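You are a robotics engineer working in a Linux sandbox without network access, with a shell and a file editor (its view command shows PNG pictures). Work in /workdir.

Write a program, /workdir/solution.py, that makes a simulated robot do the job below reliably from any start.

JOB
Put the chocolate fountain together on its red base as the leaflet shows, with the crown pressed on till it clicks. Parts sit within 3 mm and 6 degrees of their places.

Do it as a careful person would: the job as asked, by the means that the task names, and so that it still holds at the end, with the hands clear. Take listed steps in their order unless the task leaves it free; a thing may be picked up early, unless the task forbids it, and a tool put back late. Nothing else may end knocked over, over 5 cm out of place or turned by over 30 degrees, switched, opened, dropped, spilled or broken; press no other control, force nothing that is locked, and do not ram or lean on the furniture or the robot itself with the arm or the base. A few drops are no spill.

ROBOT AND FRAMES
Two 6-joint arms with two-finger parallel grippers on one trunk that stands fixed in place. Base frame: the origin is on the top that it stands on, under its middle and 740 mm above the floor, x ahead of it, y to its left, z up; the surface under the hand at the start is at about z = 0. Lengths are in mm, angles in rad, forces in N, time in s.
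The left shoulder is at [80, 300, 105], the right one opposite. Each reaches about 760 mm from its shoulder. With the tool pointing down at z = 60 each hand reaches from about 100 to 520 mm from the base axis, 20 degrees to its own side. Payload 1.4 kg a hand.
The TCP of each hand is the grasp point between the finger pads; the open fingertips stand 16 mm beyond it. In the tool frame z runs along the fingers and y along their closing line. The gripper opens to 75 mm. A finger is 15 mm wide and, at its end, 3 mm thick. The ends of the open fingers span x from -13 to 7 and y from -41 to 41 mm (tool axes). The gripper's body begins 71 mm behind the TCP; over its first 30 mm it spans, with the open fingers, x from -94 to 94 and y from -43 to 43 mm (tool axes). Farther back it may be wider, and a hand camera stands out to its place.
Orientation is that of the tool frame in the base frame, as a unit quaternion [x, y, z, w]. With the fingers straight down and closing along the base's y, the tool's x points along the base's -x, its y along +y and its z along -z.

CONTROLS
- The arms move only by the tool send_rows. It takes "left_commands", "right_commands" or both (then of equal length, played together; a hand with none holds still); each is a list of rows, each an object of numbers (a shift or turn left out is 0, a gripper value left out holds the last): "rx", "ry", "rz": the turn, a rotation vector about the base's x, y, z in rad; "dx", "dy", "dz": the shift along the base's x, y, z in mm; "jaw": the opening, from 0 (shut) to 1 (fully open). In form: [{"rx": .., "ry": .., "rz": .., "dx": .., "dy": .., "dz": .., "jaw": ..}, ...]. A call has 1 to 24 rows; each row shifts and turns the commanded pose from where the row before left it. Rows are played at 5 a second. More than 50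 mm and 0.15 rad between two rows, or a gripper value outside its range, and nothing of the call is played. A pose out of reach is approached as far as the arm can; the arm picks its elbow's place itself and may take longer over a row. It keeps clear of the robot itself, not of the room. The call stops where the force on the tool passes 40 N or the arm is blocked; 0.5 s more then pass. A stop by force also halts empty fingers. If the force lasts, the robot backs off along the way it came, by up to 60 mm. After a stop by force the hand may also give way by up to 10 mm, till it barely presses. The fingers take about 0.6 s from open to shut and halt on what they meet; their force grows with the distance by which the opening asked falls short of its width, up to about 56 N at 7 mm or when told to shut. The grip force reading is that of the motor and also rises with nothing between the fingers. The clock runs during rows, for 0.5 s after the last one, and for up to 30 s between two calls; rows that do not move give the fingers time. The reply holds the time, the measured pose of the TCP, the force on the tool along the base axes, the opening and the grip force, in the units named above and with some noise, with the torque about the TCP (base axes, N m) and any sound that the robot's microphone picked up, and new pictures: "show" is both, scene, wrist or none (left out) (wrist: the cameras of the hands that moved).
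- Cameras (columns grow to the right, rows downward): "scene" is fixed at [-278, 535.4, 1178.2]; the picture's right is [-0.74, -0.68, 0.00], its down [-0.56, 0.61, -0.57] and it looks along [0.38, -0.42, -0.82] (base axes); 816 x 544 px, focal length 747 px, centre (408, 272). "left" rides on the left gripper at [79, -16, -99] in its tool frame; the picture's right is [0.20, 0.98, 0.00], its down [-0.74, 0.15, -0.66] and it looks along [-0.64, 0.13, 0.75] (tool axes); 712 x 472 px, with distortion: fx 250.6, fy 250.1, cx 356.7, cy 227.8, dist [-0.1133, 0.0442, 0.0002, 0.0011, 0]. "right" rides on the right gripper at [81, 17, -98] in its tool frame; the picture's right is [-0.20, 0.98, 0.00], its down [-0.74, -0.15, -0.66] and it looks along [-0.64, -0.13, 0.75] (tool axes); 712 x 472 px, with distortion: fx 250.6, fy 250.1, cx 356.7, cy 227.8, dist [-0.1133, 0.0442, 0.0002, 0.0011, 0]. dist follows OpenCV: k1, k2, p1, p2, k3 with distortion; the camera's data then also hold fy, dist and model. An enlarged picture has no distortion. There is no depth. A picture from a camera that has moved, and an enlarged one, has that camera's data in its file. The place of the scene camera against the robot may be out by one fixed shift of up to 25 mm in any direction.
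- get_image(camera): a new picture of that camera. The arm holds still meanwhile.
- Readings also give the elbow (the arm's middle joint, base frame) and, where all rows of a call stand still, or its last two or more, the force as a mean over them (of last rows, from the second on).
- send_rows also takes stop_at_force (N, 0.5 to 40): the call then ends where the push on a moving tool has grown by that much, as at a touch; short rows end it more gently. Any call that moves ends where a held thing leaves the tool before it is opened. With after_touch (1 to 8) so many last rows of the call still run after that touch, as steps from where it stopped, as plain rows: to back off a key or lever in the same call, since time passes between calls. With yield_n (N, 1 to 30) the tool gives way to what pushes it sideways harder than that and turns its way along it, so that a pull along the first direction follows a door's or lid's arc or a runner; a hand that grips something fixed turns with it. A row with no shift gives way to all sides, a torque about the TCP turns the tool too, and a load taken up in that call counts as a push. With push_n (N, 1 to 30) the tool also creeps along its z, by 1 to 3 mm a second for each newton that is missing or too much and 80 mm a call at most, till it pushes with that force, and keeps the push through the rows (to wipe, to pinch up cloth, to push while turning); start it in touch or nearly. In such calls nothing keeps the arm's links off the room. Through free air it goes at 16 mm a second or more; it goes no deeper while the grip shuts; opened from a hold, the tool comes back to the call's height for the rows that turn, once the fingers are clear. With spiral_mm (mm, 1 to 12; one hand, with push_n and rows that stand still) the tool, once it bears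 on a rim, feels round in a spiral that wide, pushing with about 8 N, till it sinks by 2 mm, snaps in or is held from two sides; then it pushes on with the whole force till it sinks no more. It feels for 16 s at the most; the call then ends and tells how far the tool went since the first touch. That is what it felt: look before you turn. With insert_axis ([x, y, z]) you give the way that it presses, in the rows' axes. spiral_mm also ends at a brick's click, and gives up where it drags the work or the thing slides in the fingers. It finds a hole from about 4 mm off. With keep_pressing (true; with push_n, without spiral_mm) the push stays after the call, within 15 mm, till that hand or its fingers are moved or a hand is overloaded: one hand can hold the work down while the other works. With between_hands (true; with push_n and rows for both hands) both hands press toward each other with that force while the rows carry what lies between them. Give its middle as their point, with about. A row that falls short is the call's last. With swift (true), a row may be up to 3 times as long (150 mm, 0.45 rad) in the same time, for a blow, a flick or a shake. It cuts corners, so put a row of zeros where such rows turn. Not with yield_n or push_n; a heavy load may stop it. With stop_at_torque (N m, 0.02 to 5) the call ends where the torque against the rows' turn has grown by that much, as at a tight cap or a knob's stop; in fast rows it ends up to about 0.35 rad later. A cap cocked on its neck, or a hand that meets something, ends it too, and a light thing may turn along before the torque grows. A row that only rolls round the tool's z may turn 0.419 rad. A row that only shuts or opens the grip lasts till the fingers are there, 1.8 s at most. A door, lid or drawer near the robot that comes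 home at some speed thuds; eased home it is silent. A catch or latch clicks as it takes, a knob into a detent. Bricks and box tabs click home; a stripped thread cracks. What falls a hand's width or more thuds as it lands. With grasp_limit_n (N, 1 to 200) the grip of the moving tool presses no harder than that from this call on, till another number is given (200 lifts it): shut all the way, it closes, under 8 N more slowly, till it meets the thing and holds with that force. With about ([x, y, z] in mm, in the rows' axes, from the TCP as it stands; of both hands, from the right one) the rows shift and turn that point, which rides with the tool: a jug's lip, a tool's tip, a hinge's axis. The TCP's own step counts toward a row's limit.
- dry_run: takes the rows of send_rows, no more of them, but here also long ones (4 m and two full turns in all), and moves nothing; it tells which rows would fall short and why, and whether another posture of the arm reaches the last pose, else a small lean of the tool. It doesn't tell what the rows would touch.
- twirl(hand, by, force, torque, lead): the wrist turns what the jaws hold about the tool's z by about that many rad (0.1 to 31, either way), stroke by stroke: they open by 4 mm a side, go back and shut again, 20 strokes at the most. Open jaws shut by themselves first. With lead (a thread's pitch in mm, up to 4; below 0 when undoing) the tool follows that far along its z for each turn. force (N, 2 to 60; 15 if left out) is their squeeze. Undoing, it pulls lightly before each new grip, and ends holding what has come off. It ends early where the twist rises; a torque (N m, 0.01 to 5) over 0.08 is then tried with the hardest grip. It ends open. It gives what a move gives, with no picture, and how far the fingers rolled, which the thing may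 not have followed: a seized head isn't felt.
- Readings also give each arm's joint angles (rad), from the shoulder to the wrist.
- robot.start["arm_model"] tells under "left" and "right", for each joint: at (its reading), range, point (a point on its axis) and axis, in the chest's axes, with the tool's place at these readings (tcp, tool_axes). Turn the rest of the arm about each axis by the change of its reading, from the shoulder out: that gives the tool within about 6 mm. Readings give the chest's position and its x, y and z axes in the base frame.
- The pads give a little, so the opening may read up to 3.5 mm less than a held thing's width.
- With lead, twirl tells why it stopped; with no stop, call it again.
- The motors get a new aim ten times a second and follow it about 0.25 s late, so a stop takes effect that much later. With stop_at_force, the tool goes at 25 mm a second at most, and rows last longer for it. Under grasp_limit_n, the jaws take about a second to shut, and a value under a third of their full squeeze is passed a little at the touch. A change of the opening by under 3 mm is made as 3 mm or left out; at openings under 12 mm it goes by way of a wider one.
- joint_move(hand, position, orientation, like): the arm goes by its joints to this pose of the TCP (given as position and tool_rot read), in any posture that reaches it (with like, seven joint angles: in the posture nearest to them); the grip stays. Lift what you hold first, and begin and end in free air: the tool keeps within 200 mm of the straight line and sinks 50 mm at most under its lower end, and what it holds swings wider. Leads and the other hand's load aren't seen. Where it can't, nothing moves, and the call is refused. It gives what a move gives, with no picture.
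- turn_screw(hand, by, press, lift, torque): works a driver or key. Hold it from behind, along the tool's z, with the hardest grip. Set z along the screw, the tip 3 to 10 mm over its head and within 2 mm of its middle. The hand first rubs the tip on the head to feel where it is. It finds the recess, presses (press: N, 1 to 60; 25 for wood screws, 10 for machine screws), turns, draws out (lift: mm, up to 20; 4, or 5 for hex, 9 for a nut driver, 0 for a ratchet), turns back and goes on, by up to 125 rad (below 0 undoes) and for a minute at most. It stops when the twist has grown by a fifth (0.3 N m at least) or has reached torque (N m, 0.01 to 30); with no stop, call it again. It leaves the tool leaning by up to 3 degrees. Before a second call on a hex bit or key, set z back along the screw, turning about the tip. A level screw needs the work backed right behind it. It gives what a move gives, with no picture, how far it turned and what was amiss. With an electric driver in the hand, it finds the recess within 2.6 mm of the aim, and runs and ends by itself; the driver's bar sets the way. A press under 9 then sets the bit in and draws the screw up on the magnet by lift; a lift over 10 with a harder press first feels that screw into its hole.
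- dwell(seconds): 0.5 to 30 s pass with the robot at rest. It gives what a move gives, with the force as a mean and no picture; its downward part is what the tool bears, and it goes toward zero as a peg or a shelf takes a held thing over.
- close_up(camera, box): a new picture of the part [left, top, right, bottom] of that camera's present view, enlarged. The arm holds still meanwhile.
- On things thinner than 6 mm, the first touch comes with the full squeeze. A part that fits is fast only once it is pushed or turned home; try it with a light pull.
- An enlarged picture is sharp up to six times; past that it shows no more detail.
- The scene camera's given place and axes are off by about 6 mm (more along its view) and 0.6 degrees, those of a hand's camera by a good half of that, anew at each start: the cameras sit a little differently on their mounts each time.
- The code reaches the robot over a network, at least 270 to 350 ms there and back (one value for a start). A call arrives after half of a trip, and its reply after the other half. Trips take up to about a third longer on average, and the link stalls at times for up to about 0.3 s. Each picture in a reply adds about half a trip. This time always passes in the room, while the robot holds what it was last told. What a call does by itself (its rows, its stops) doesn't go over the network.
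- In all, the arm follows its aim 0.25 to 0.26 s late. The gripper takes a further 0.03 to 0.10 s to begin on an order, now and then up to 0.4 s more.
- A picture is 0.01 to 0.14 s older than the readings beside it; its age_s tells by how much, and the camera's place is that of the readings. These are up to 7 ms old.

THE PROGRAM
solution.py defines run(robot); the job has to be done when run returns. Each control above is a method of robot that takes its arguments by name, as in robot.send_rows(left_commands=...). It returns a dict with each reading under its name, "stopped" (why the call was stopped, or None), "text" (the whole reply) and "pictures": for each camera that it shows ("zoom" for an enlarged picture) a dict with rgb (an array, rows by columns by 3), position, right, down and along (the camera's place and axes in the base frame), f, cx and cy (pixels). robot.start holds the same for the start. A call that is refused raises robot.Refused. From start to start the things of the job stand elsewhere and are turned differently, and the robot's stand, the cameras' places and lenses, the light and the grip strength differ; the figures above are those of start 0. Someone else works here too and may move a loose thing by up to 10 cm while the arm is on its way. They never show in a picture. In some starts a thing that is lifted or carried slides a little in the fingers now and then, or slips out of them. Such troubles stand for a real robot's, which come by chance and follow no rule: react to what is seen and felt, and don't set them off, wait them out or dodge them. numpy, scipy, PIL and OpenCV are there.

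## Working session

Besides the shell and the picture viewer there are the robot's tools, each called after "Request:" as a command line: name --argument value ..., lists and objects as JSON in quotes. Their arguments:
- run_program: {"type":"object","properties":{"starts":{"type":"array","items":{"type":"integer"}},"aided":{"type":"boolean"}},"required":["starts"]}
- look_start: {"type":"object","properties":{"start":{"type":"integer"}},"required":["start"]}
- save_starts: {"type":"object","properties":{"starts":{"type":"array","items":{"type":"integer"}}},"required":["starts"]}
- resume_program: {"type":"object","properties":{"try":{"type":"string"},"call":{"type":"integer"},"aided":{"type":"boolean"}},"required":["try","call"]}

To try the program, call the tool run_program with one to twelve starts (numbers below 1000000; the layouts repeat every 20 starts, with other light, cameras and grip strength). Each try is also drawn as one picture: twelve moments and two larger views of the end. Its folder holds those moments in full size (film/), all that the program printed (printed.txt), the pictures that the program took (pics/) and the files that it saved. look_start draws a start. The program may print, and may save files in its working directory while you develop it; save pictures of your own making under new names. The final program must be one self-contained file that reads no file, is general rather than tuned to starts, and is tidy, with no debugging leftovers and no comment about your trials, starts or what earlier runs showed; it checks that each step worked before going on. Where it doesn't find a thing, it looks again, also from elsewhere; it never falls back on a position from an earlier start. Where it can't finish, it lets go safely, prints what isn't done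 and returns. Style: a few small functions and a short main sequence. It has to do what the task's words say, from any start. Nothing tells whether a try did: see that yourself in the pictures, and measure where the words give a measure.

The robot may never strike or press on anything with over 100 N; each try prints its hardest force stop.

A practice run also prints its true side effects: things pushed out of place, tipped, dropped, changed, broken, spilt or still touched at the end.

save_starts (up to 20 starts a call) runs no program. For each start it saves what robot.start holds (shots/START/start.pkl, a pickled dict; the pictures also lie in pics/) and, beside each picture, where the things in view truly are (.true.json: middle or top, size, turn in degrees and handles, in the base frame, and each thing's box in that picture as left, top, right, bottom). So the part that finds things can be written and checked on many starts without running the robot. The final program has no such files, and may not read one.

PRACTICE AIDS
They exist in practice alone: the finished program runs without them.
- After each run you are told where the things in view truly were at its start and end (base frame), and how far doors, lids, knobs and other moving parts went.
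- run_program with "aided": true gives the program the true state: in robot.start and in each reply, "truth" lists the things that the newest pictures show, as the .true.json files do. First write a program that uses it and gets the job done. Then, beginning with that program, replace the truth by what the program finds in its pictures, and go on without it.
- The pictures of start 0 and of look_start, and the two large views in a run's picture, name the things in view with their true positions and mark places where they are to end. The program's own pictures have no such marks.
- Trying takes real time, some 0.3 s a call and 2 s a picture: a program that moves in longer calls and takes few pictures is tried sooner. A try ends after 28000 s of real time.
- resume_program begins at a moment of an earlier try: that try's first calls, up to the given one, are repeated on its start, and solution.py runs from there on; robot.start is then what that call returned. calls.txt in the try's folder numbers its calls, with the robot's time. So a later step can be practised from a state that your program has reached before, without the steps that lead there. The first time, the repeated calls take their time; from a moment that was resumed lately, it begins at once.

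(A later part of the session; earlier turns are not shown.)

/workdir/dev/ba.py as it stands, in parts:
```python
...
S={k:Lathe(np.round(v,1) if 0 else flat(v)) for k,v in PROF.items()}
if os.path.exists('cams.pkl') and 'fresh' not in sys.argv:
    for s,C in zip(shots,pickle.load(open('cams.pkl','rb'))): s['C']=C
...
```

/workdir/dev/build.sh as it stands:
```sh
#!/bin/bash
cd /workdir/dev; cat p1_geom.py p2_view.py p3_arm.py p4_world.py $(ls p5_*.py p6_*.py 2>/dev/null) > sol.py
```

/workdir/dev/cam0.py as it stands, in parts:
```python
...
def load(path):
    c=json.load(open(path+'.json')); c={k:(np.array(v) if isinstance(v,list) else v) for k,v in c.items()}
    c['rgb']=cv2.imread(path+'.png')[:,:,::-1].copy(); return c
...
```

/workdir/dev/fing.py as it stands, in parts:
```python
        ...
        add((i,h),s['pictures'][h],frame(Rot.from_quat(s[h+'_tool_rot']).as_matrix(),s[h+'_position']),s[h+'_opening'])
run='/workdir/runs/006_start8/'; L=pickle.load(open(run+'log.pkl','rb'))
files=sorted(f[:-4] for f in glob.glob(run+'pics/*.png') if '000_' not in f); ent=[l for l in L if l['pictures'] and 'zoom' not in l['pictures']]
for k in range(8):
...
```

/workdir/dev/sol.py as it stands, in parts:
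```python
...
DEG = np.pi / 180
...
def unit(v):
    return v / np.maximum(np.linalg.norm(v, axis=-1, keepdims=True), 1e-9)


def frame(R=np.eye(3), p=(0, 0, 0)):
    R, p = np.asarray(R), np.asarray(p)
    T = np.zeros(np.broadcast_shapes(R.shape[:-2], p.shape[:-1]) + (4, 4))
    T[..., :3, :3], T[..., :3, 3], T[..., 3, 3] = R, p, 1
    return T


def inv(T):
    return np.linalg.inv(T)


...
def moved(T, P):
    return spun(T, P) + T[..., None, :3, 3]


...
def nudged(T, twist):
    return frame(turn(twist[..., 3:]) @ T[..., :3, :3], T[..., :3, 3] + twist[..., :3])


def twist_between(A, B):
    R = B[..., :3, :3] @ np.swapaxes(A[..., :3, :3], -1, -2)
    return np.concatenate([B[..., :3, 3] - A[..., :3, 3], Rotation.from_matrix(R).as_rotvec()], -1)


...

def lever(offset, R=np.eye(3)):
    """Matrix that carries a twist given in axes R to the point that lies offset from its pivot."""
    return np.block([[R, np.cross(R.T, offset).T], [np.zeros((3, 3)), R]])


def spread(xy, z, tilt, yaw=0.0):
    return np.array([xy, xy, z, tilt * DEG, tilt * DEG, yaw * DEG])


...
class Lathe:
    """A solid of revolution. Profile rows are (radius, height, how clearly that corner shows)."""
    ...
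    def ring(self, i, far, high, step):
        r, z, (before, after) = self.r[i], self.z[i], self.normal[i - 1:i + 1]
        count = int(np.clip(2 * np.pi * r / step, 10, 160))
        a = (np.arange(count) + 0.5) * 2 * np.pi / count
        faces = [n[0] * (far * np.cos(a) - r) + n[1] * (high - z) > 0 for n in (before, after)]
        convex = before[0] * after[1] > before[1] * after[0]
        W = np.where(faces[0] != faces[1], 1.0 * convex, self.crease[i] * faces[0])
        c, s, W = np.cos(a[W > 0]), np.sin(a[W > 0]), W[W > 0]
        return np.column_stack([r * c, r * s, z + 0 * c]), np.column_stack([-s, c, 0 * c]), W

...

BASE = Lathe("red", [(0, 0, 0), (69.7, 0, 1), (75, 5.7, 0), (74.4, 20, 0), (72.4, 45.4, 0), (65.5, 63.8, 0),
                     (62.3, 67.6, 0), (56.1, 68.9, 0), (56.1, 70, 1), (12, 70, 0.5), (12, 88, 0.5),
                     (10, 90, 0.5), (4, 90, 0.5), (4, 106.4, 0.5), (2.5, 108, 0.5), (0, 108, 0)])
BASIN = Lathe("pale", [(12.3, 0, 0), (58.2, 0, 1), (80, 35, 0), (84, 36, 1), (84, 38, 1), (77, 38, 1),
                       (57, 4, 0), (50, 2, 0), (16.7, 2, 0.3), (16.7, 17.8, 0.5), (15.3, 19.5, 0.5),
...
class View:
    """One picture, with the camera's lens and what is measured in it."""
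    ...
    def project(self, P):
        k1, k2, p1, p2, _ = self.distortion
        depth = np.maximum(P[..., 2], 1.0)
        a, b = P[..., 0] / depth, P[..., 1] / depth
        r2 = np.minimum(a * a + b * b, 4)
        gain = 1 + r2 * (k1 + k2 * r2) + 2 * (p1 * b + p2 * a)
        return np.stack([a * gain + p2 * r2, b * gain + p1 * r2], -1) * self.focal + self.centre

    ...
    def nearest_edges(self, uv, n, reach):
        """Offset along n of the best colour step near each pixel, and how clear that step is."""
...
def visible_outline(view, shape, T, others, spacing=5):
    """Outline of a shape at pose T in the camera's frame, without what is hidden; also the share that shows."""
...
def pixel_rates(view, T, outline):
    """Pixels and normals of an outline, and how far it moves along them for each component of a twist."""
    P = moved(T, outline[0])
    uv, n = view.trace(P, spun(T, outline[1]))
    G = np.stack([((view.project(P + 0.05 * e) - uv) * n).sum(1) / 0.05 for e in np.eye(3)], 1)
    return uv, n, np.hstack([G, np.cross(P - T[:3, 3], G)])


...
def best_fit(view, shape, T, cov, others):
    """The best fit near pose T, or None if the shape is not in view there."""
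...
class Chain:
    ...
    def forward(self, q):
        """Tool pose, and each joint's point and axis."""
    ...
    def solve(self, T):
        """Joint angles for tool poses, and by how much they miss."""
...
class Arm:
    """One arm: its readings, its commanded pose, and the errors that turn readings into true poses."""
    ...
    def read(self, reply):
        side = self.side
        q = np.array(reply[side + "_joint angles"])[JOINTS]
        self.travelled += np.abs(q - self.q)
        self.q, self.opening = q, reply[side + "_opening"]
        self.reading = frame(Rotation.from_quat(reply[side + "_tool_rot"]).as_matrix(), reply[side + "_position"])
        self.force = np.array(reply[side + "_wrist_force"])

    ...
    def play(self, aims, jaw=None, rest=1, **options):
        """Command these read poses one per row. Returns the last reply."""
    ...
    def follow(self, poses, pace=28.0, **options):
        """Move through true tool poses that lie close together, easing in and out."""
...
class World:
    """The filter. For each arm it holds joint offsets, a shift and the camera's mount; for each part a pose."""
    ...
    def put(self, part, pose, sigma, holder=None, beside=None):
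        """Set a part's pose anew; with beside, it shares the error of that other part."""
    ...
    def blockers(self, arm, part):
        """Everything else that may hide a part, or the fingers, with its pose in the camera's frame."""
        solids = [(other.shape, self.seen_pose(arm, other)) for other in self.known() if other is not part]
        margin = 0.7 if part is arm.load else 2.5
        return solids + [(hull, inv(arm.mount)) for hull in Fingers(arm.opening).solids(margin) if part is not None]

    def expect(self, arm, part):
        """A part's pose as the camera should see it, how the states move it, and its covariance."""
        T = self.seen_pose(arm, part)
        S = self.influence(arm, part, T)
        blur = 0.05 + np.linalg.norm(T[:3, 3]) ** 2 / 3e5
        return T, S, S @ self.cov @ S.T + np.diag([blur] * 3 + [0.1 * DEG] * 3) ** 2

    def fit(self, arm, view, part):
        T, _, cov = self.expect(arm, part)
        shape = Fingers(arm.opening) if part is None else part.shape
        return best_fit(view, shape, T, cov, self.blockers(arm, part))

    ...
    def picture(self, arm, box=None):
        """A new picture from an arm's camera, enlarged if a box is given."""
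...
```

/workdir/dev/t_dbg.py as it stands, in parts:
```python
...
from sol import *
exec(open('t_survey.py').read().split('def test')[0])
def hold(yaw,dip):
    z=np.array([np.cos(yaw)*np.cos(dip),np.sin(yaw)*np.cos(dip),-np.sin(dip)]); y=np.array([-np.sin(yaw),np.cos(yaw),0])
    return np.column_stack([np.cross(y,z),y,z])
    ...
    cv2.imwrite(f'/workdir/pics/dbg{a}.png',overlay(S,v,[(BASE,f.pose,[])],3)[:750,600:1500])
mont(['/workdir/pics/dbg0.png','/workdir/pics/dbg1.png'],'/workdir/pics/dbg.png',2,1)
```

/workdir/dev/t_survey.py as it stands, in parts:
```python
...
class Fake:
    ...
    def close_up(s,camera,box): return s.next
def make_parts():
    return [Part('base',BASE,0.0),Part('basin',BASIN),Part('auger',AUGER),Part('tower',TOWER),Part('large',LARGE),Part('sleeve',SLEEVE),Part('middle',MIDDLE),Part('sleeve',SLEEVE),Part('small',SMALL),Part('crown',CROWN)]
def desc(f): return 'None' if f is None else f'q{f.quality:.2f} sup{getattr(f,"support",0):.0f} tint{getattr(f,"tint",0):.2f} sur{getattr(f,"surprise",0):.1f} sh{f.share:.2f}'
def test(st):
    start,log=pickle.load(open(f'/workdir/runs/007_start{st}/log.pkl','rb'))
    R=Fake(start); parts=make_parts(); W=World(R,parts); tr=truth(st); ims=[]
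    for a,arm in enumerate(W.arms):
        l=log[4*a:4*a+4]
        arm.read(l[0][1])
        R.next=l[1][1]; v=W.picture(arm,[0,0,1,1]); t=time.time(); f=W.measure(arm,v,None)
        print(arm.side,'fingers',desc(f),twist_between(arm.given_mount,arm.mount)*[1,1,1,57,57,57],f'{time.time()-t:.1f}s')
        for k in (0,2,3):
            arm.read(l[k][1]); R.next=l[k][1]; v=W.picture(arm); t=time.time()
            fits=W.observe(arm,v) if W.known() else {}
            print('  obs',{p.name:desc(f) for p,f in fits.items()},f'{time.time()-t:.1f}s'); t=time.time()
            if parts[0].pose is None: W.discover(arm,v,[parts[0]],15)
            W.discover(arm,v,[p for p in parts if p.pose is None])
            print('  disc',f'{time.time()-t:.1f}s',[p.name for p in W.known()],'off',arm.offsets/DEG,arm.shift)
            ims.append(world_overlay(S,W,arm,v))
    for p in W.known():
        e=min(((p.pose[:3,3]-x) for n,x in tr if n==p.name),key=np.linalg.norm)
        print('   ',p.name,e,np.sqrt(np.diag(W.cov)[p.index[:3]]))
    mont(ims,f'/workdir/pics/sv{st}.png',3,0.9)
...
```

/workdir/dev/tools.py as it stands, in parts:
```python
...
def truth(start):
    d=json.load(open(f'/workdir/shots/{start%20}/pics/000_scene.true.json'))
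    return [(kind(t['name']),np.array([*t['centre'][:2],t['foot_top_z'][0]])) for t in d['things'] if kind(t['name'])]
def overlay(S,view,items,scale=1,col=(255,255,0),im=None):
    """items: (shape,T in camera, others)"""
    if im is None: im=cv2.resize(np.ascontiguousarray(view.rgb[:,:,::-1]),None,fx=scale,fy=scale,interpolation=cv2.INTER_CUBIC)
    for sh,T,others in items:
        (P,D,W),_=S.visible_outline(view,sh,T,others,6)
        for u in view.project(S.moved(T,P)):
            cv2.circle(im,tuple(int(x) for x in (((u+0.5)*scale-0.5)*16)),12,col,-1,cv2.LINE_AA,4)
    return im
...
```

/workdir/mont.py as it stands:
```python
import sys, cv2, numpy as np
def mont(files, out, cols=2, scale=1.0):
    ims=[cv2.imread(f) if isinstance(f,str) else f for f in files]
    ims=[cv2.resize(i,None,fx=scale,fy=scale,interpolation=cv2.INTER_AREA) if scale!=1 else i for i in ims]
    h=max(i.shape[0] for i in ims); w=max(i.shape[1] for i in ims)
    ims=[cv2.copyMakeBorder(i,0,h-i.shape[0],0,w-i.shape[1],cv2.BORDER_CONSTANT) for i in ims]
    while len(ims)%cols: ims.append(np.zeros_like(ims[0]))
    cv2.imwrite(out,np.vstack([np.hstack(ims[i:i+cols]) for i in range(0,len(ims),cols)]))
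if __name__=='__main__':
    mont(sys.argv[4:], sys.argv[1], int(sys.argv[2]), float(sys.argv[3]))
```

```bash
cd /workdir/dev; cat > refit.py <<'E'
from tools import *
import sol as S
from sol import *
def refit(shape, obs, fixed=(), reaches=(5,5,4,4,3,3,2,2,2,1.5,1.5), prior=0.3, verbose=True):
    """obs: list of dict(view,T,others,cov). fixed: set of (vertex,0/1)."""
    prof=np.column_stack([shape.r,shape.z,shape.crease]); p0=prof.copy(); m=len(prof)
    for o in obs: o['T0']=o['T'].copy()
    for reach in reaches:
        sh=Lathe(shape.colour,prof); n=2*m+6*len(obs); A=np.zeros((n,n)); B=np.zeros(n); qs=[]
        for i,o in enumerate(obs):
            v,T=o['view'],o['T']; ol,_=visible_outline(v,sh,T,o['others'],4); sl=slice(2*m+6*i,2*m+6*i+6)
            pr=np.linalg.inv(o['cov']); A[sl,sl]+=pr; B[sl]-=pr@twist_between(o['T0'],T)
            if len(ol[0])<10: qs.append(0); continue
            rr=reach*o.get('scale',1)
            uv,nn,rates=pixel_rates(v,T,ol); off,clear=v.nearest_edges(uv,nn,rr)
            w=ol[2]*clear/(1+(off/(0.4*rr))**2)**2; qs.append(w.sum()/ol[2].sum())
            P=ol[0]; G=rates[:,:3]@T[:3,:3]; rad=unit(P*[1,1,0]); gr=(G*rad).sum(1); gz=G[:,2]
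            r,z=np.hypot(P[:,:1],P[:,1:2])-sh.r[:-1],P[:,2:]-sh.z[:-1]
            u=np.clip((r*sh.dr+z*sh.dz)/(sh.dr**2+sh.dz**2),0,1); j=np.hypot(r-u*sh.dr,z-u*sh.dz).argmin(1); k=np.arange(len(P)); u=u[k,j]
            J=np.zeros((len(P),n)); J[:,sl]=rates
            for dj,c in ((0,1-u),(1,u)): J[k,2*(j+dj)]+=gr*c; J[k,2*(j+dj)+1]+=gz*c
            w=w*min(1,100/ol[2].sum())*4
            A+=J.T@(J*w[:,None]); B+=J.T@(w*off)
        for j in range(m):
            for c in (0,1):
                w=1e5 if (j,c) in fixed or p0[j,0]==0 or (c==1 and p0[j,1] in (0,p0[:,1].max())) else prior
                A[2*j+c,2*j+c]+=w; B[2*j+c]+=w*(p0[j,c]-prof[j,c])
        for j in range(m-1):
            for c in (0,1):
                if p0[j,c]==p0[j+1,c]:
                    e=np.zeros(n); e[2*j+c]=1; e[2*j+2+c]=-1; A+=1e5*np.outer(e,e)
        d=np.linalg.solve(A,B); prof[:,:2]+=d[:2*m].reshape(m,2)
        for j in range(m-1):
            for c in (0,1):
                if p0[j,c]==p0[j+1,c]: prof[j+1,c]=prof[j,c]
        prof[p0[:,0]==0,0]=0
        for i,o in enumerate(obs): o['T']=nudged(o['T'],d[2*m+6*i:2*m+6*i+6])
    if verbose:
        print('q',np.array(qs)); print([tuple(float(x) for x in np.round(r,1)) for r in prof])
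    return Lathe(shape.colour,prof)
def crop(S,o,sh,size=400):
    v=o['view']; ol,_=visible_outline(v,sh,o['T'],[],6); uv=v.project(moved(o['T'],ol[0])); lo,hi=uv.min(0)-8,uv.max(0)+8
    sc=size/(hi-lo).max(); im=overlay(S,v,[(sh,o['T'],o['others'])],sc); lo=np.maximum(lo*sc,0).astype(int)
    return im[lo[1]:lo[1]+size,lo[0]:lo[0]+size]
E
cat > t_base.py <<'E'
from refit import *
import cam0
exec(open('t_survey.py').read().split('def test')[0])
obs=[]
for st in (20,22,25,26,29,33):
    start,log=pickle.load(open(f'/workdir/runs/007_start{st}/log.pkl','rb'))
    R=Fake(start); parts=make_parts(); W=World(R,parts); b=[x for n,x in truth(st) if n=='base'][0]
    W.put(parts[0],frame(p=b),spread(1,0.3,0.1))
    for a,k in ((0,0),(0,2),(1,6)):
        arm=W.arms[a]; arm.read(log[k][1]); R.next=log[k][1]; v=W.picture(arm); f=W.fit(arm,v,parts[0])
        if f and f.share>0.7: obs.append(dict(view=v,T=f.pose,others=W.blockers(arm,parts[0]),cov=W.expect(arm,parts[0])[2])); print(st,k,desc(f))
shots=pickle.load(open('cams.pkl','rb'))
run='/workdir/runs/006_start8/'
files=sorted(f[:-4] for f in glob.glob(run+'pics/*.png') if '000_' not in f)
pairs=[(files[i],files[i+1]) for i in range(0,len(files),2)][8:]
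for (a,b),C in zip(pairs,shots):
    for f_,sc in ((a,1),(b,1.5)):
        v=View(cam0.load(f_)); T=inv(C)@frame(p=[290,100,0]); cov=np.diag(spread(3,3,1,1)**2)
        f=best_fit(v,BASE,T,cov,[])
        if f and f.share>0.6 and f.quality>0.3: obs.append(dict(view=v,T=f.pose,others=[],cov=cov,scale=sc)); print(f_[-9:],desc(f))
B2=Lathe('red',[(0,0,0),(66,0,1),(72,5,0),(74.5,15,0),(75,30,0),(73,45,0),(69,57,0),(65.5,63.8,0),(62.3,67.6,0),(56.1,68.9,0),(56.1,70,1),(12,70,.5),(12,88,.5),(10,90,.5),(4,90,.5),(4,106.4,.5),(2.5,108,.5),(0,108,0)])
sh=refit(B2,obs,fixed={(10,1)})
mont([crop(S,o,sh) for o in obs[::2][:12]],'/workdir/pics/dbg.png',4,1)
E
python3 t_base.py
```

```text
20 2 q0.32 sup52 tint0.24 sur3.5 sh1.00
20 6 q0.41 sup79 tint0.21 sur5.0 sh1.00
22 6 q0.37 sup51 tint0.27 sur4.4 sh1.00
25 2 q0.49 sup79 tint0.00 sur0.5 sh0.75
25 6 q0.43 sup63 tint0.26 sur1.0 sh1.00
26 2 q0.38 sup63 tint0.23 sur6.5 sh1.00
26 6 q0.33 sup62 tint0.17 sur5.2 sh0.95
29 2 q0.28 sup46 tint0.25 sur3.8 sh1.00
29 6 q0.40 sup74 tint0.22 sur2.5 sh1.00
33 2 q0.54 sup83 tint0.03 sur1.0 sh0.73
33 6 q0.37 sup50 tint0.27 sur1.8 sh1.00
027_right q0.45 sup41 tint0.29 sur0.7 sh0.61
030_right q0.35 sup43 tint0.28 sur2.4 sh1.00
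034_right q0.37 sup62 tint0.33 sur0.7 sh1.00
/037_zoom q0.35 sup91 tint0.44 sur0.4 sh0.75
049_right q0.53 sup67 tint0.26 sur0.5 sh0.66
054_right q0.37 sup80 tint0.30 sur0.1 sh1.00
/055_zoom q0.55 sup206 tint0.20 sur0.0 sh0.86
/079_left q0.49 sup132 tint0.07 sur0.0 sh0.80
/080_zoom q0.49 sup192 tint0.05 sur0.0 sh0.80
/081_left q0.51 sup136 tint0.09 sur0.0 sh0.81
q [0.48 0.59 0.46 0.52 0.49 0.54 0.4  0.52 0.53 0.56 0.49 0.43 0.49 0.31 0.33 0.5  0.48 0.66 0.51 0.63 0.49]
[(0.0, -0.0, 0.0), (64.2, -0.0, 1.0), (72.6, 8.0, 0.0), (74.4, 11.6, 0.0), (73.3, 29.9, 0.0), (72.4, 45.0, 0.0), (71.7, 52.6, 0.0), (65.1, 64.1, 0.0), (63.2, 67.0, 0.0), (56.1, 67.8, 0.0), (56.1, 70.0, 1.0), (11.9, 70.0, 0.5), (11.9, 88.0, 0.5), (9.6, 90.1, 0.5), (3.9, 90.1, 0.5), (3.9, 106.5, 0.5), (2.5, 108.0, 0.5), (0.0, 108.0, 0.0)]
```

View /workdir/pics/dbg.png

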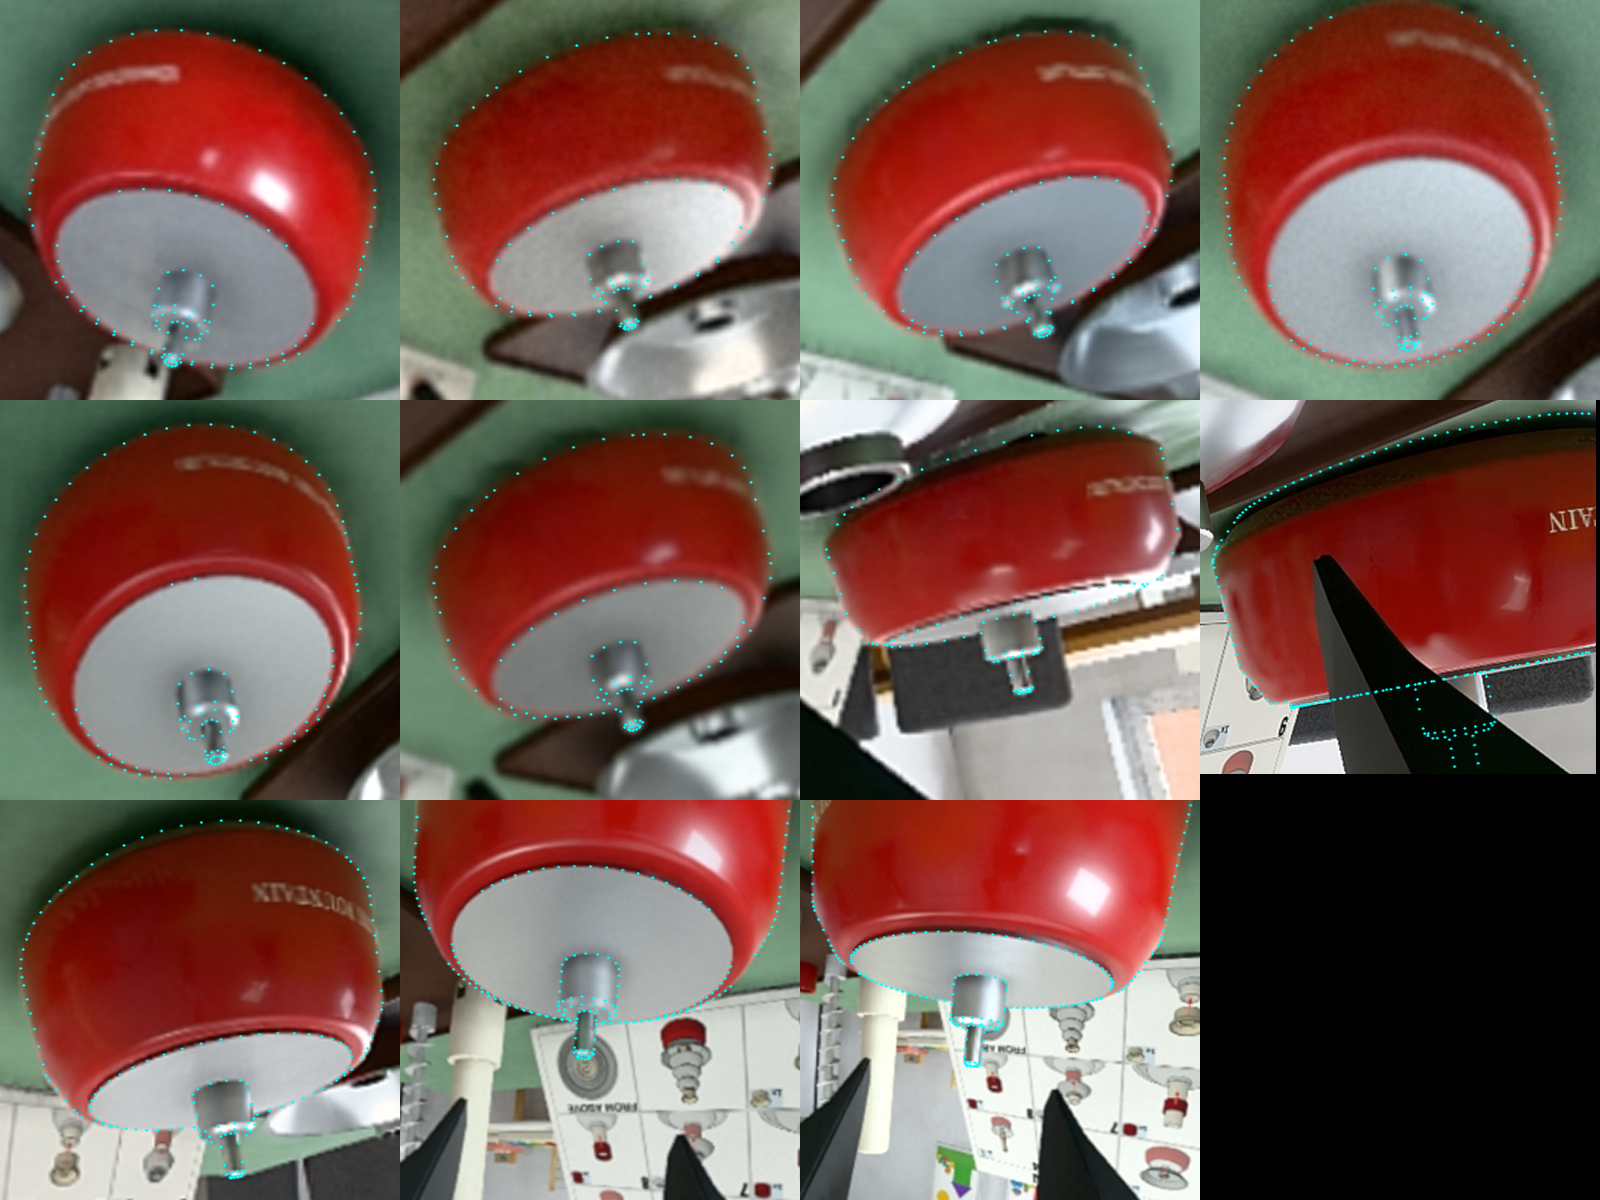

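```bash
cd /workdir/dev; python3 - <<'E'
s=open('p1_geom.py').read()
a=s.index('BASE = Lathe'); b=s.index('BASIN = Lathe')
s=s[:a]+'''BASE = Lathe("red", [(0, 0, 0), (65, 0, 0), (72.6, 8, 0), (74.5, 12, 0), (73.6, 30, 0), (71.8, 51, 0), (65.5, 64, 0),
                     (63, 67, 0), (56.1, 67.8, 0), (56.1, 70, 1), (12, 70, 0.3), (12, 88, 0.3), (9.7, 90, 0.3),
                     (4, 90, 0.3), (4, 106.5, 0.3), (2.5, 108, 0.3), (0, 108, 0)])
'''+s[b:]
s=s.replace('''        W = np.where(faces[0] != faces[1], 1.0 * convex, self.crease[i] * faces[0])
''','''        W = np.where(faces[0] != faces[1], 1.0 * convex, self.crease[i] * faces[0])
        W = W * min(1, 2 * np.pi * r / step / count)
''')
s=s.replace('''def lever(''','''def hold(yaw, dip):
    """Tool axes with the closing line level: the fingers point along yaw and dip below the horizon."""
    z = np.stack([np.cos(yaw) * np.cos(dip), np.sin(yaw) * np.cos(dip), -np.sin(dip) + 0 * yaw], -1)
    y = np.stack([-np.sin(yaw), np.cos(yaw), 0 * yaw], -1) + 0 * z
    return np.stack([np.cross(y, z), y, z], -1)


def line(A, B, count=12):
    return nudged(A, np.linspace(0, 1, count + 1)[1:, None] * twist_between(A, B))


def lever(''')
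open('p1_geom.py','w').write(s)
E
bash build.sh; cat > /workdir/solution.py <<'E'
import sys; sys.path.insert(0,'/workdir/dev')
from sol import *
import pickle
def run(robot):
    W=World(robot,[]); log=[]; steps=[]
    for arm in W.arms:
        A=arm.hand; arm.follow(line(A,frame(hold(0,45*DEG),A[:3,3]+[10,0,170])))
    for arm,s in zip(W.arms,(1,-1)):
        arm.follow(line(arm.hand,frame(hold(0,56*DEG),arm.chain.foot+[200,0,265])))
        for yaw in (0,-45*s,35*s):
            d=np.array([np.cos(yaw*DEG),np.sin(yaw*DEG),0])
            r=arm.follow(line(arm.hand,frame(hold(yaw*DEG,69*DEG),arm.chain.foot+185*d+[0,0,220])),rest=2,show='wrist')
            log.append((arm.side,r)); 
            if yaw==0: log.append((arm.side,robot.close_up(camera=arm.side,box=[215,130,500,320])))
    arm=W.arms[0]; rng=np.random.default_rng(0)
    T=frame(hold(-0.9,35*DEG),[270,30,330])
    arm.follow(line(arm.hand,frame(hold(0,50*DEG),arm.chain.foot+[220,0,300])));arm.follow(line(arm.hand,T))
    base=arm.aim
    for k in range(60):
        if k<30: aim=nudged(arm.aim,np.r_[0.3*rng.normal(size=2),-1.5,0,0,0])
        else: aim=nudged(arm.aim,np.r_[2*rng.normal(size=3),0.01*rng.normal(size=3)])
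        r=arm.play([aim],rest=1); steps.append((arm.aim,arm.q,arm.reading,arm.force,r['time']))
        if k%10==9:
            r=robot.dwell(seconds=2); arm.read(r); steps.append((arm.aim,arm.q,arm.reading,arm.force,r['time']))
    pickle.dump((robot.start,log),open('log.pkl','wb')); pickle.dump(steps,open('steps.pkl','wb'))
E
```

```text
(no output)
```

Request:
run_program --starts '[40,42,45]'

```text
start 40: the program ran to its end; ended at 132 s after 80 calls; force stops 0; side effects: none; picture: runs/008_start40/film.png
truly, at the start (base frame, mm): red fountain base middle [290.0, -50.0, 54.0], turned -90.0 degrees; steel fountain basin middle [303.0, 179.0, 24.0], turned 179.0 degrees; white spiral auger middle [375.0, -290.0, 88.0], turned 180.0 degrees; cream fountain tower middle [375.0, -213.0, 100.0], turned -180.0 degrees; large steel tier middle [260.0, -403.0, 22.0], turned -180.0 degrees; red spacer sleeve middle [375.0, -365.0, 20.0], turned -180.0 degrees; middle steel tier middle [258.0, -250.0, 22.0], turned -180.0 degrees; red spacer sleeve middle [375.0, -438.0, 20.0], turned 180.0 degrees; small steel tier middle [360.0, 338.0, 22.0], turned 179.0 degrees; cream fountain crown middle [245.0, 340.0, 20.0], turned 179.0 degrees; brown tower tray middle [300.0, -325.0, 12.0], turned -180.0 degrees; brown basin tray middle [304.0, 239.0, 7.0], turned 179.0 degrees; fountain leaflet middle [565.0, 46.0, 133.0], turned -88.0 degrees
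truly, at the end (base frame, mm): red fountain base middle [290.0, -50.0, 54.0], turned -90.0 degrees; steel fountain basin middle [303.0, 179.0, 24.0], turned 179.0 degrees; white spiral auger middle [375.0, -290.0, 88.0], turned 180.0 degrees; cream fountain tower middle [375.0, -213.0, 100.0], turned -180.0 degrees; large steel tier middle [260.0, -403.0, 22.0], turned -180.0 degrees; red spacer sleeve middle [375.0, -365.0, 20.0], turned -180.0 degrees; middle steel tier middle [258.0, -250.0, 22.0], turned -180.0 degrees; red spacer sleeve middle [375.0, -438.0, 20.0], turned 180.0 degrees; small steel tier middle [360.0, 338.0, 22.0], turned 179.0 degrees; cream fountain crown middle [245.0, 340.0, 20.0], turned 179.0 degrees; brown tower tray middle [300.0, -325.0, 12.0], turned -180.0 degrees; brown basin tray middle [304.0, 239.0, 7.0], turned 179.0 degrees; fountain leaflet middle [565.0, 46.0, 133.0], turned -88.0 degrees

start 42: the program ran to its end; ended at 137 s after 80 calls; force stops 0; side effects: none; picture: runs/008_start42/film.png
truly, at the start (base frame, mm): red fountain base middle [290.0, 200.0, 54.0], turned -90.0 degrees; steel fountain basin middle [332.0, 430.0, 24.0], turned -173.0 degrees; white spiral auger middle [375.0, -40.0, 88.0], turned 180.0 degrees; cream fountain tower middle [375.0, 37.0, 100.0], turned -180.0 degrees; large steel tier middle [260.0, -153.0, 22.0], turned -180.0 degrees; red spacer sleeve middle [375.0, -115.0, 20.0], turned -180.0 degrees; middle steel tier middle [258.0, 0.0, 22.0], turned -180.0 degrees; red spacer sleeve middle [375.0, -188.0, 20.0], turned 180.0 degrees; small steel tier middle [368.0, 596.0, 22.0], turned -173.0 degrees; cream fountain crown middle [253.0, 582.0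, 20.0], turned -173.0 degrees; fountain leaflet middle [583.0, 175.0, 133.0], turned -90.0 degrees; brown basin tray middle [325.0, 490.0, 7.0], turned -173.0 degrees; brown tower tray middle [300.0, -75.0, 12.0], turned -180.0 degrees
truly, at the end (base frame, mm): red fountain base middle [290.0, 200.0, 54.0], turned -90.0 degrees; steel fountain basin middle [332.0, 430.0, 24.0], turned -173.0 degrees; white spiral auger middle [375.0, -40.0, 88.0], turned 180.0 degrees; cream fountain tower middle [375.0, 37.0, 100.0], turned -180.0 degrees; large steel tier middle [260.0, -153.0, 22.0], turned -180.0 degrees; red spacer sleeve middle [375.0, -115.0, 20.0], turned -180.0 degrees; middle steel tier middle [258.0, 0.0, 22.0], turned -180.0 degrees; red spacer sleeve middle [375.0, -188.0, 20.0], turned 180.0 degrees; small steel tier middle [368.0, 596.0, 22.0], turned -173.0 degrees; cream fountain crown middle [253.0, 582.0, 20.0], turned -173.0 degrees; brown tower tray middle [300.0, -75.0, 12.0], turned -180.0 degrees; fountain leaflet middle [583.0, 175.0, 133.0], turned -90.0 degrees

start 45: the program ran to its end; ended at 137 s after 80 calls; force stops 0; side effects: none; picture: runs/008_start45/film.png
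truly, at the start (base frame, mm): red fountain base middle [290.0, 150.0, 54.0], turned -90.0 degrees; steel fountain basin middle [300.0, 365.0, 24.0], turned 180.0 degrees; white spiral auger middle [375.0, -90.0, 88.0], turned 180.0 degrees; cream fountain tower middle [375.0, -13.0, 100.0], turned -180.0 degrees; large steel tier middle [260.0, -203.0, 22.0], turned -180.0 degrees; red spacer sleeve middle [375.0, -165.0, 20.0], turned -180.0 degrees; middle steel tier middle [258.0, -50.0, 22.0], turned -180.0 degrees; red spacer sleeve middle [375.0, -238.0, 20.0], turned 180.0 degrees; small steel tier middle [355.0, 525.0, 22.0], turned -180.0 degrees; cream fountain crown middle [240.0, 525.0, 20.0], turned 180.0 degrees; brown basin tray middle [300.0, 425.0, 7.0], turned -180.0 degrees; fountain leaflet middle [558.0, 132.0, 133.0], turned -90.0 degrees; brown tower tray middle [300.0, -125.0, 12.0], turned -180.0 degrees
truly, at the end (base frame, mm): red fountain base middle [290.0, 150.0, 54.0], turned -90.0 degrees; steel fountain basin middle [300.0, 365.0, 24.0], turned 180.0 degrees; white spiral auger middle [375.0, -90.0, 88.0], turned 180.0 degrees; cream fountain tower middle [375.0, -13.0, 100.0], turned -180.0 degrees; large steel tier middle [260.0, -203.0, 22.0], turned -180.0 degrees; red spacer sleeve middle [375.0, -165.0, 20.0], turned -180.0 degrees; middle steel tier middle [258.0, -50.0, 22.0], turned -180.0 degrees; red spacer sleeve middle [375.0, -238.0, 20.0], turned 180.0 degrees; small steel tier middle [355.0, 525.0, 22.0], turned -180.0 degrees; cream fountain crown middle [240.0, 525.0, 20.0], turned 180.0 degrees; brown tower tray middle [300.0, -125.0, 12.0], turned -180.0 degrees; fountain leaflet middle [558.0, 132.0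, 133.0], turned -90.0 degrees
```

```bash
cd /workdir/dev; cat > t_steps.py <<'E'
from tools import *
from sol import *
import matplotlib; matplotlib.use('Agg'); import matplotlib.pyplot as plt
fig,ax=plt.subplots(6,3,figsize=(18,11))
for c,st in enumerate((40,42,45)):
    start,log=pickle.load(open(f'/workdir/runs/008_start{st}/log.pkl','rb')); steps=pickle.load(open(f'/workdir/runs/008_start{st}/steps.pkl','rb'))
    class R: pass
    R.start=start; arm=Arm(R,'left',None); ch=arm.chain
    A=np.array([s[0] for s in steps]); Q=np.array([s[1] for s in steps]); Rd=np.array([s[2] for s in steps])
    qa=ch.solve(A)[0]; qr=ch.solve(Rd)[0]
    print(np.abs((qr-Q)-(qr-Q).mean(0)).max(0)*1e3,(qr-Q).mean(0)*1e3)
    for j in range(6):
        ax[j,c].plot((qa[:,j]-qa[0,j])*1e3,'.-'); ax[j,c].plot((qr[:,j]-qa[0,j])*1e3,'.-'); ax[j,c].plot((qa[:,j]-qr[:,j])*1e3,'k.-'); ax[j,c].grid()
plt.tight_layout(); plt.savefig('/workdir/pics/dbg.png',dpi=90)
E
python3 t_steps.py
```

```text
Traceback (most recent call last):
  File "/workdir/dev/t_steps.py", line 3, in <module>
    import matplotlib; matplotlib.use('Agg'); import matplotlib.pyplot as plt
    ^^^^^^^^^^^^^^^^^
ModuleNotFoundError: No module named 'matplotlib'
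```

View /workdir/pics/dbg.png

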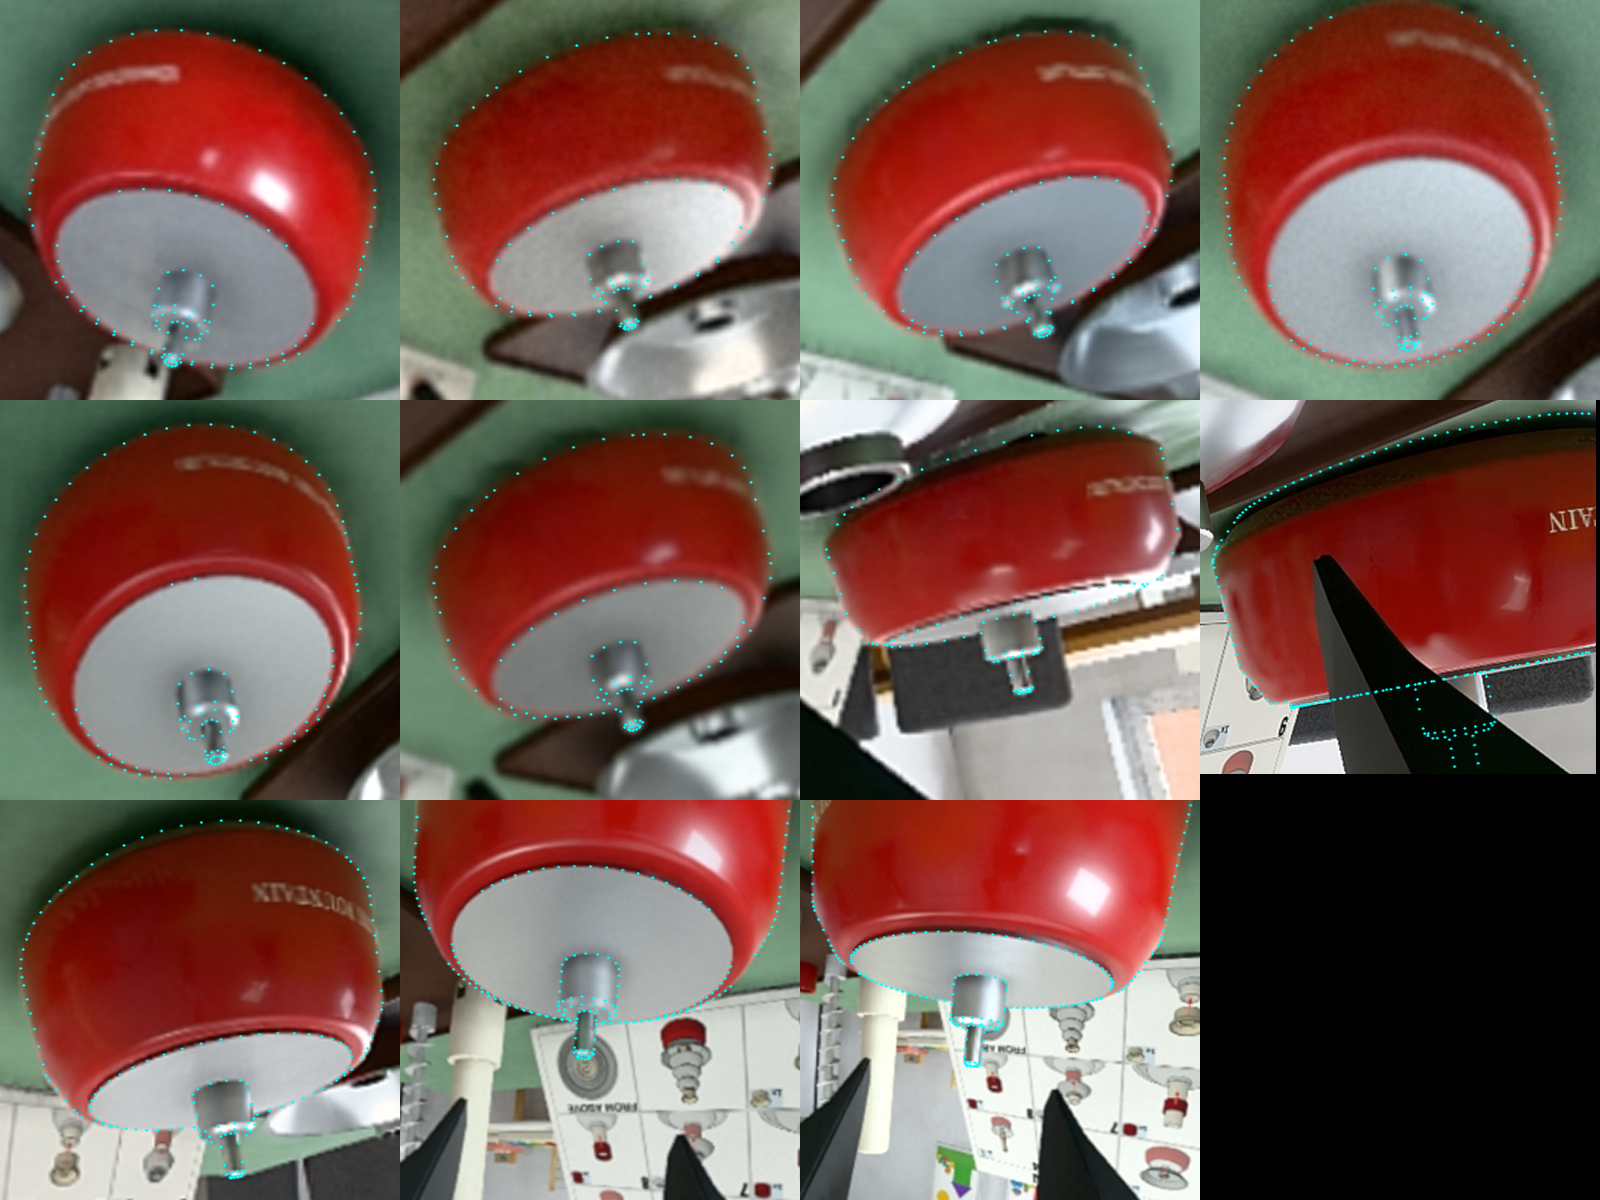

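```bash
cd /workdir/dev; cat >> tools.py <<'E'
def plot(series,w=460,h=150,title=''):
    im=np.full((h,w,3),255,np.uint8); allv=np.concatenate([np.asarray(s,float) for s in series]); lo,hi=allv.min(),allv.max()+1e-9
    Y=lambda v:(h-8-(np.asarray(v)-lo)/(hi-lo)*(h-16))
    if lo<0<hi: cv2.line(im,(0,int(Y(0))),(w,int(Y(0))),(200,200,200))
    for s,c in zip(series,[(0,0,0),(200,0,0),(0,0,220),(0,150,0),(200,0,200),(0,150,200)]):
        p=np.column_stack([np.linspace(30,w-5,len(s)),Y(s)]).astype(np.int32); cv2.polylines(im,[p],False,c,1,cv2.LINE_AA)
        for q in p: cv2.circle(im,tuple(int(x) for x in q),1,c,-1)
    cv2.putText(im,f'{hi:.1f} {title}',(0,10),0,0.35,(0,0,0)); cv2.putText(im,f'{lo:.1f}',(0,h-2),0,0.35,(0,0,0))
    return im
E
cat > t_steps.py <<'E'
from tools import *
from sol import *
ims=[]
for c,st in enumerate((40,42,45)):
    start,log=pickle.load(open(f'/workdir/runs/008_start{st}/log.pkl','rb')); steps=pickle.load(open(f'/workdir/runs/008_start{st}/steps.pkl','rb'))
    class R: pass
    R.start=start; arm=Arm(R,'left',None); ch=arm.chain
    A=np.array([s[0] for s in steps]); Q=np.array([s[1] for s in steps]); Rd=np.array([s[2] for s in steps])
    qa=ch.solve(A)[0]; qr=ch.solve(Rd)[0]
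    print(np.abs((qr-Q)-(qr-Q).mean(0)).max(0)*1e3,(qr-Q).mean(0)*1e3)
    ims.append([plot([(qa[:,j]-qr[:,j])*1e3,np.diff(qr[:,j],prepend=qr[0,j])*1e3]) for j in range(6)])
mont([ims[c][j] for j in range(6) for c in range(3)],'/workdir/pics/dbg.png',3,1)
E
python3 t_steps.py
```

```text
[2.58 2.18 3.11 3.29 4.81 2.17] [ 0.38  0.6   0.02 -0.59  0.12 -0.15]
[2.61 2.06 2.78 2.84 5.01 1.82] [-0.04  0.77 -0.73  0.19 -0.   -0.11]
[3.37 2.11 3.8  3.33 4.55 2.47] [ 0.72 -0.67  1.36 -0.58  0.76  0.05]
```

View /workdir/pics/dbg.png

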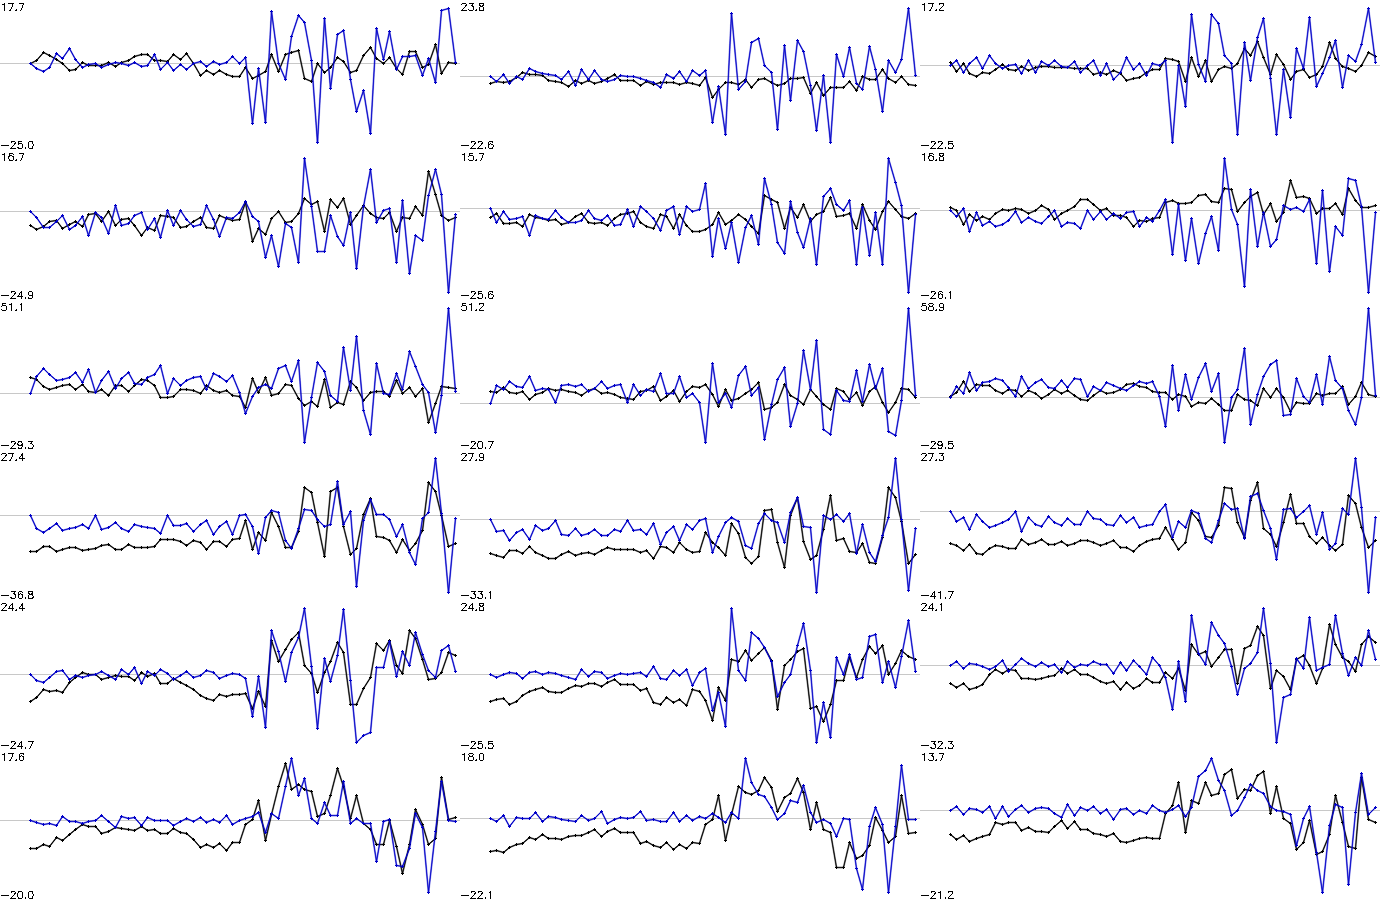

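```bash
cd /workdir/dev; cat > t_steps.py <<'E'
from tools import *
from sol import *
ims=[]
for c,st in enumerate((40,42,45)):
    start,log=pickle.load(open(f'/workdir/runs/008_start{st}/log.pkl','rb')); steps=pickle.load(open(f'/workdir/runs/008_start{st}/steps.pkl','rb'))
    class R: pass
    R.start=start; arm=Arm(R,'left',None); ch=arm.chain
    A=np.array([s[0] for s in steps]); Q=np.array([s[1] for s in steps]); Rd=np.array([s[2] for s in steps])
    qa=ch.solve(A)[0]; F=ch.forward(Q)[0]; d=twist_between(F,Rd); print('FK-reading',d.mean(0)*[1,1,1,1e3,1e3,1e3],d.std(0)*[1,1,1,1e3,1e3,1e3])
    for k in (10,21,32,43,54,65): print('  dwell',(Q[k]-Q[k-1])*1e3,twist_between(Rd[k-1],Rd[k])*[1,1,1,1e3,1e3,1e3])
    e=twist_between(A,Rd)
    ims.append([plot([(qa[:,j]-Q[:,j])*1e3,np.diff(Q[:,j],prepend=Q[0,j])*1e3]) for j in range(6)]+[plot([e[:,0],e[:,1],e[:,2]])])
mont([ims[c][j] for j in range(7) for c in range(3)],'/workdir/pics/dbg.png',3,1)
print(log[0][1]['text'][:900])
E
python3 t_steps.py
```

```text
FK-reading [ 0.05 -0.23 -0.09  0.13 -0.12 -0.36] [0.19 0.18 0.33 0.99 0.95 1.01]
  dwell [0. 0. 0. 0. 0. 0.] [ 0.   0.  -0.1  0.   0.   0. ]
  dwell [ 0. -2.  0. -1.  0.  0.] [ 0.  -0.1  0.   0.   0.   0. ]
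  dwell [0. 0. 0. 0. 0. 0.] [ 0.   0.  -0.1  0.   0.   0. ]
  dwell [0. 0. 0. 0. 0. 2.] [0.1  0.   0.   2.02 0.17 1.59]
  dwell [0. 0. 2. 0. 0. 0.] [ 0.    0.   -0.2   1.6  -0.7   0.87]
  dwell [ 0.  0.  2. -2.  2.  0.] [ 0.1   0.    0.2  -0.73 -1.57  0.41]
FK-reading [ 0.11 -0.11  0.02  0.24  0.08 -0.03] [0.21 0.19 0.28 1.03 0.9  0.98]
  dwell [ 0.  0.  2. -2.  0.  0.] [-0.1  0.  -0.1  0.   0.   0. ]
  dwell [ 0.  0.  1. -2. -2.  0.] [ 0.   0.  -0.1  0.   0.   0. ]
  dwell [0. 0. 0. 0. 0. 0.] [-0.1 -0.1 -0.1  0.   0.   0. ]
  dwell [2. 2. 0. 0. 5. 2.] [ 0.3  -0.2   0.   -0.15  0.14  4.07]
  dwell [0. 0. 2. 0. 0. 0.] [ 0.   0.  -0.3  0.   0.   0. ]
  dwell [ 0. -2.  3. -1.  2.  0.] [ 0.1   0.   -0.5  -0.73 -1.57  0.41]
FK-reading [-0.16  0.01 -0.23  0.3  -0.22 -0.06] [0.21 0.22 0.34 1.22 0.92 1.32]
  dwell [0. 0. 2. 0. 0. 0.] [-0.1  0.  -0.1  0.   0.   0. ]
  dwell [0. 0. 2. 0. 0. 0.] [ 0.   0.  -0.1  0.   0.   0. ]
  dwell [0. 0. 0. 0. 0. 0.] [ 0.   0.  -0.1  0.   0.   0. ]
  dwell [ 0.  0. -2.  0.  0.  2.] [-0.2  -0.1   0.    0.88 -0.43 -1.6 ]
  dwell [0. 0. 0. 0. 0. 0.] [ 0.    0.1  -0.2   0.88 -0.45 -1.6 ]
  dwell [ 0.  0.  0. -1.  0.  0.] [ 0.2  -0.3   0.3  -2.06 -2.07  1.26]
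time: 11.7
left_position: [247.2, 300.3, 222.4]
left_tool_rot: [-0.001, 0.982, -0.001, 0.188]
left_wrist_force: [0.3, 0.7, 0.7]
left_mean force: [0.74, -0.05, 1.29]
left_moment: [0.0, -0.03, 0.03]
left_opening: 75.0
left_grip_force: 0.2
left_joint angles: [-0.003, -0.41, 0.0, 1.749, 1.424, 1.569, 0.0]
left_elbow: [-24.9, 299.9, 347.0]
right_position: [407.4, -296.7, 298.2]
right_tool_rot: [-0.005, 0.927, -0.001, 0.375]
right_wrist_force: [0.1, -0.3, -0.3]
right_mean force: [0.44, 0.06, 0.19]
right_moment: [0.01, 0.1, 0.05]
right_opening: 75.0
right_grip_force: 0.1
right_joint angles: [0.012, -0.086, 0.0, 1.339, 1.117, 1.574, -0.002]
right_elbow: [58.2, -300.1, 368.1]
left joints allow a turn about the tool's z of: [2.269, -2.269]
chest position: [0.2, 0.0, 105.2]
chest axes: [[1.0, 0.0, 0.0], [0.0, 1.0, 0.0], [0.0, 0.0, 1.0]]
```

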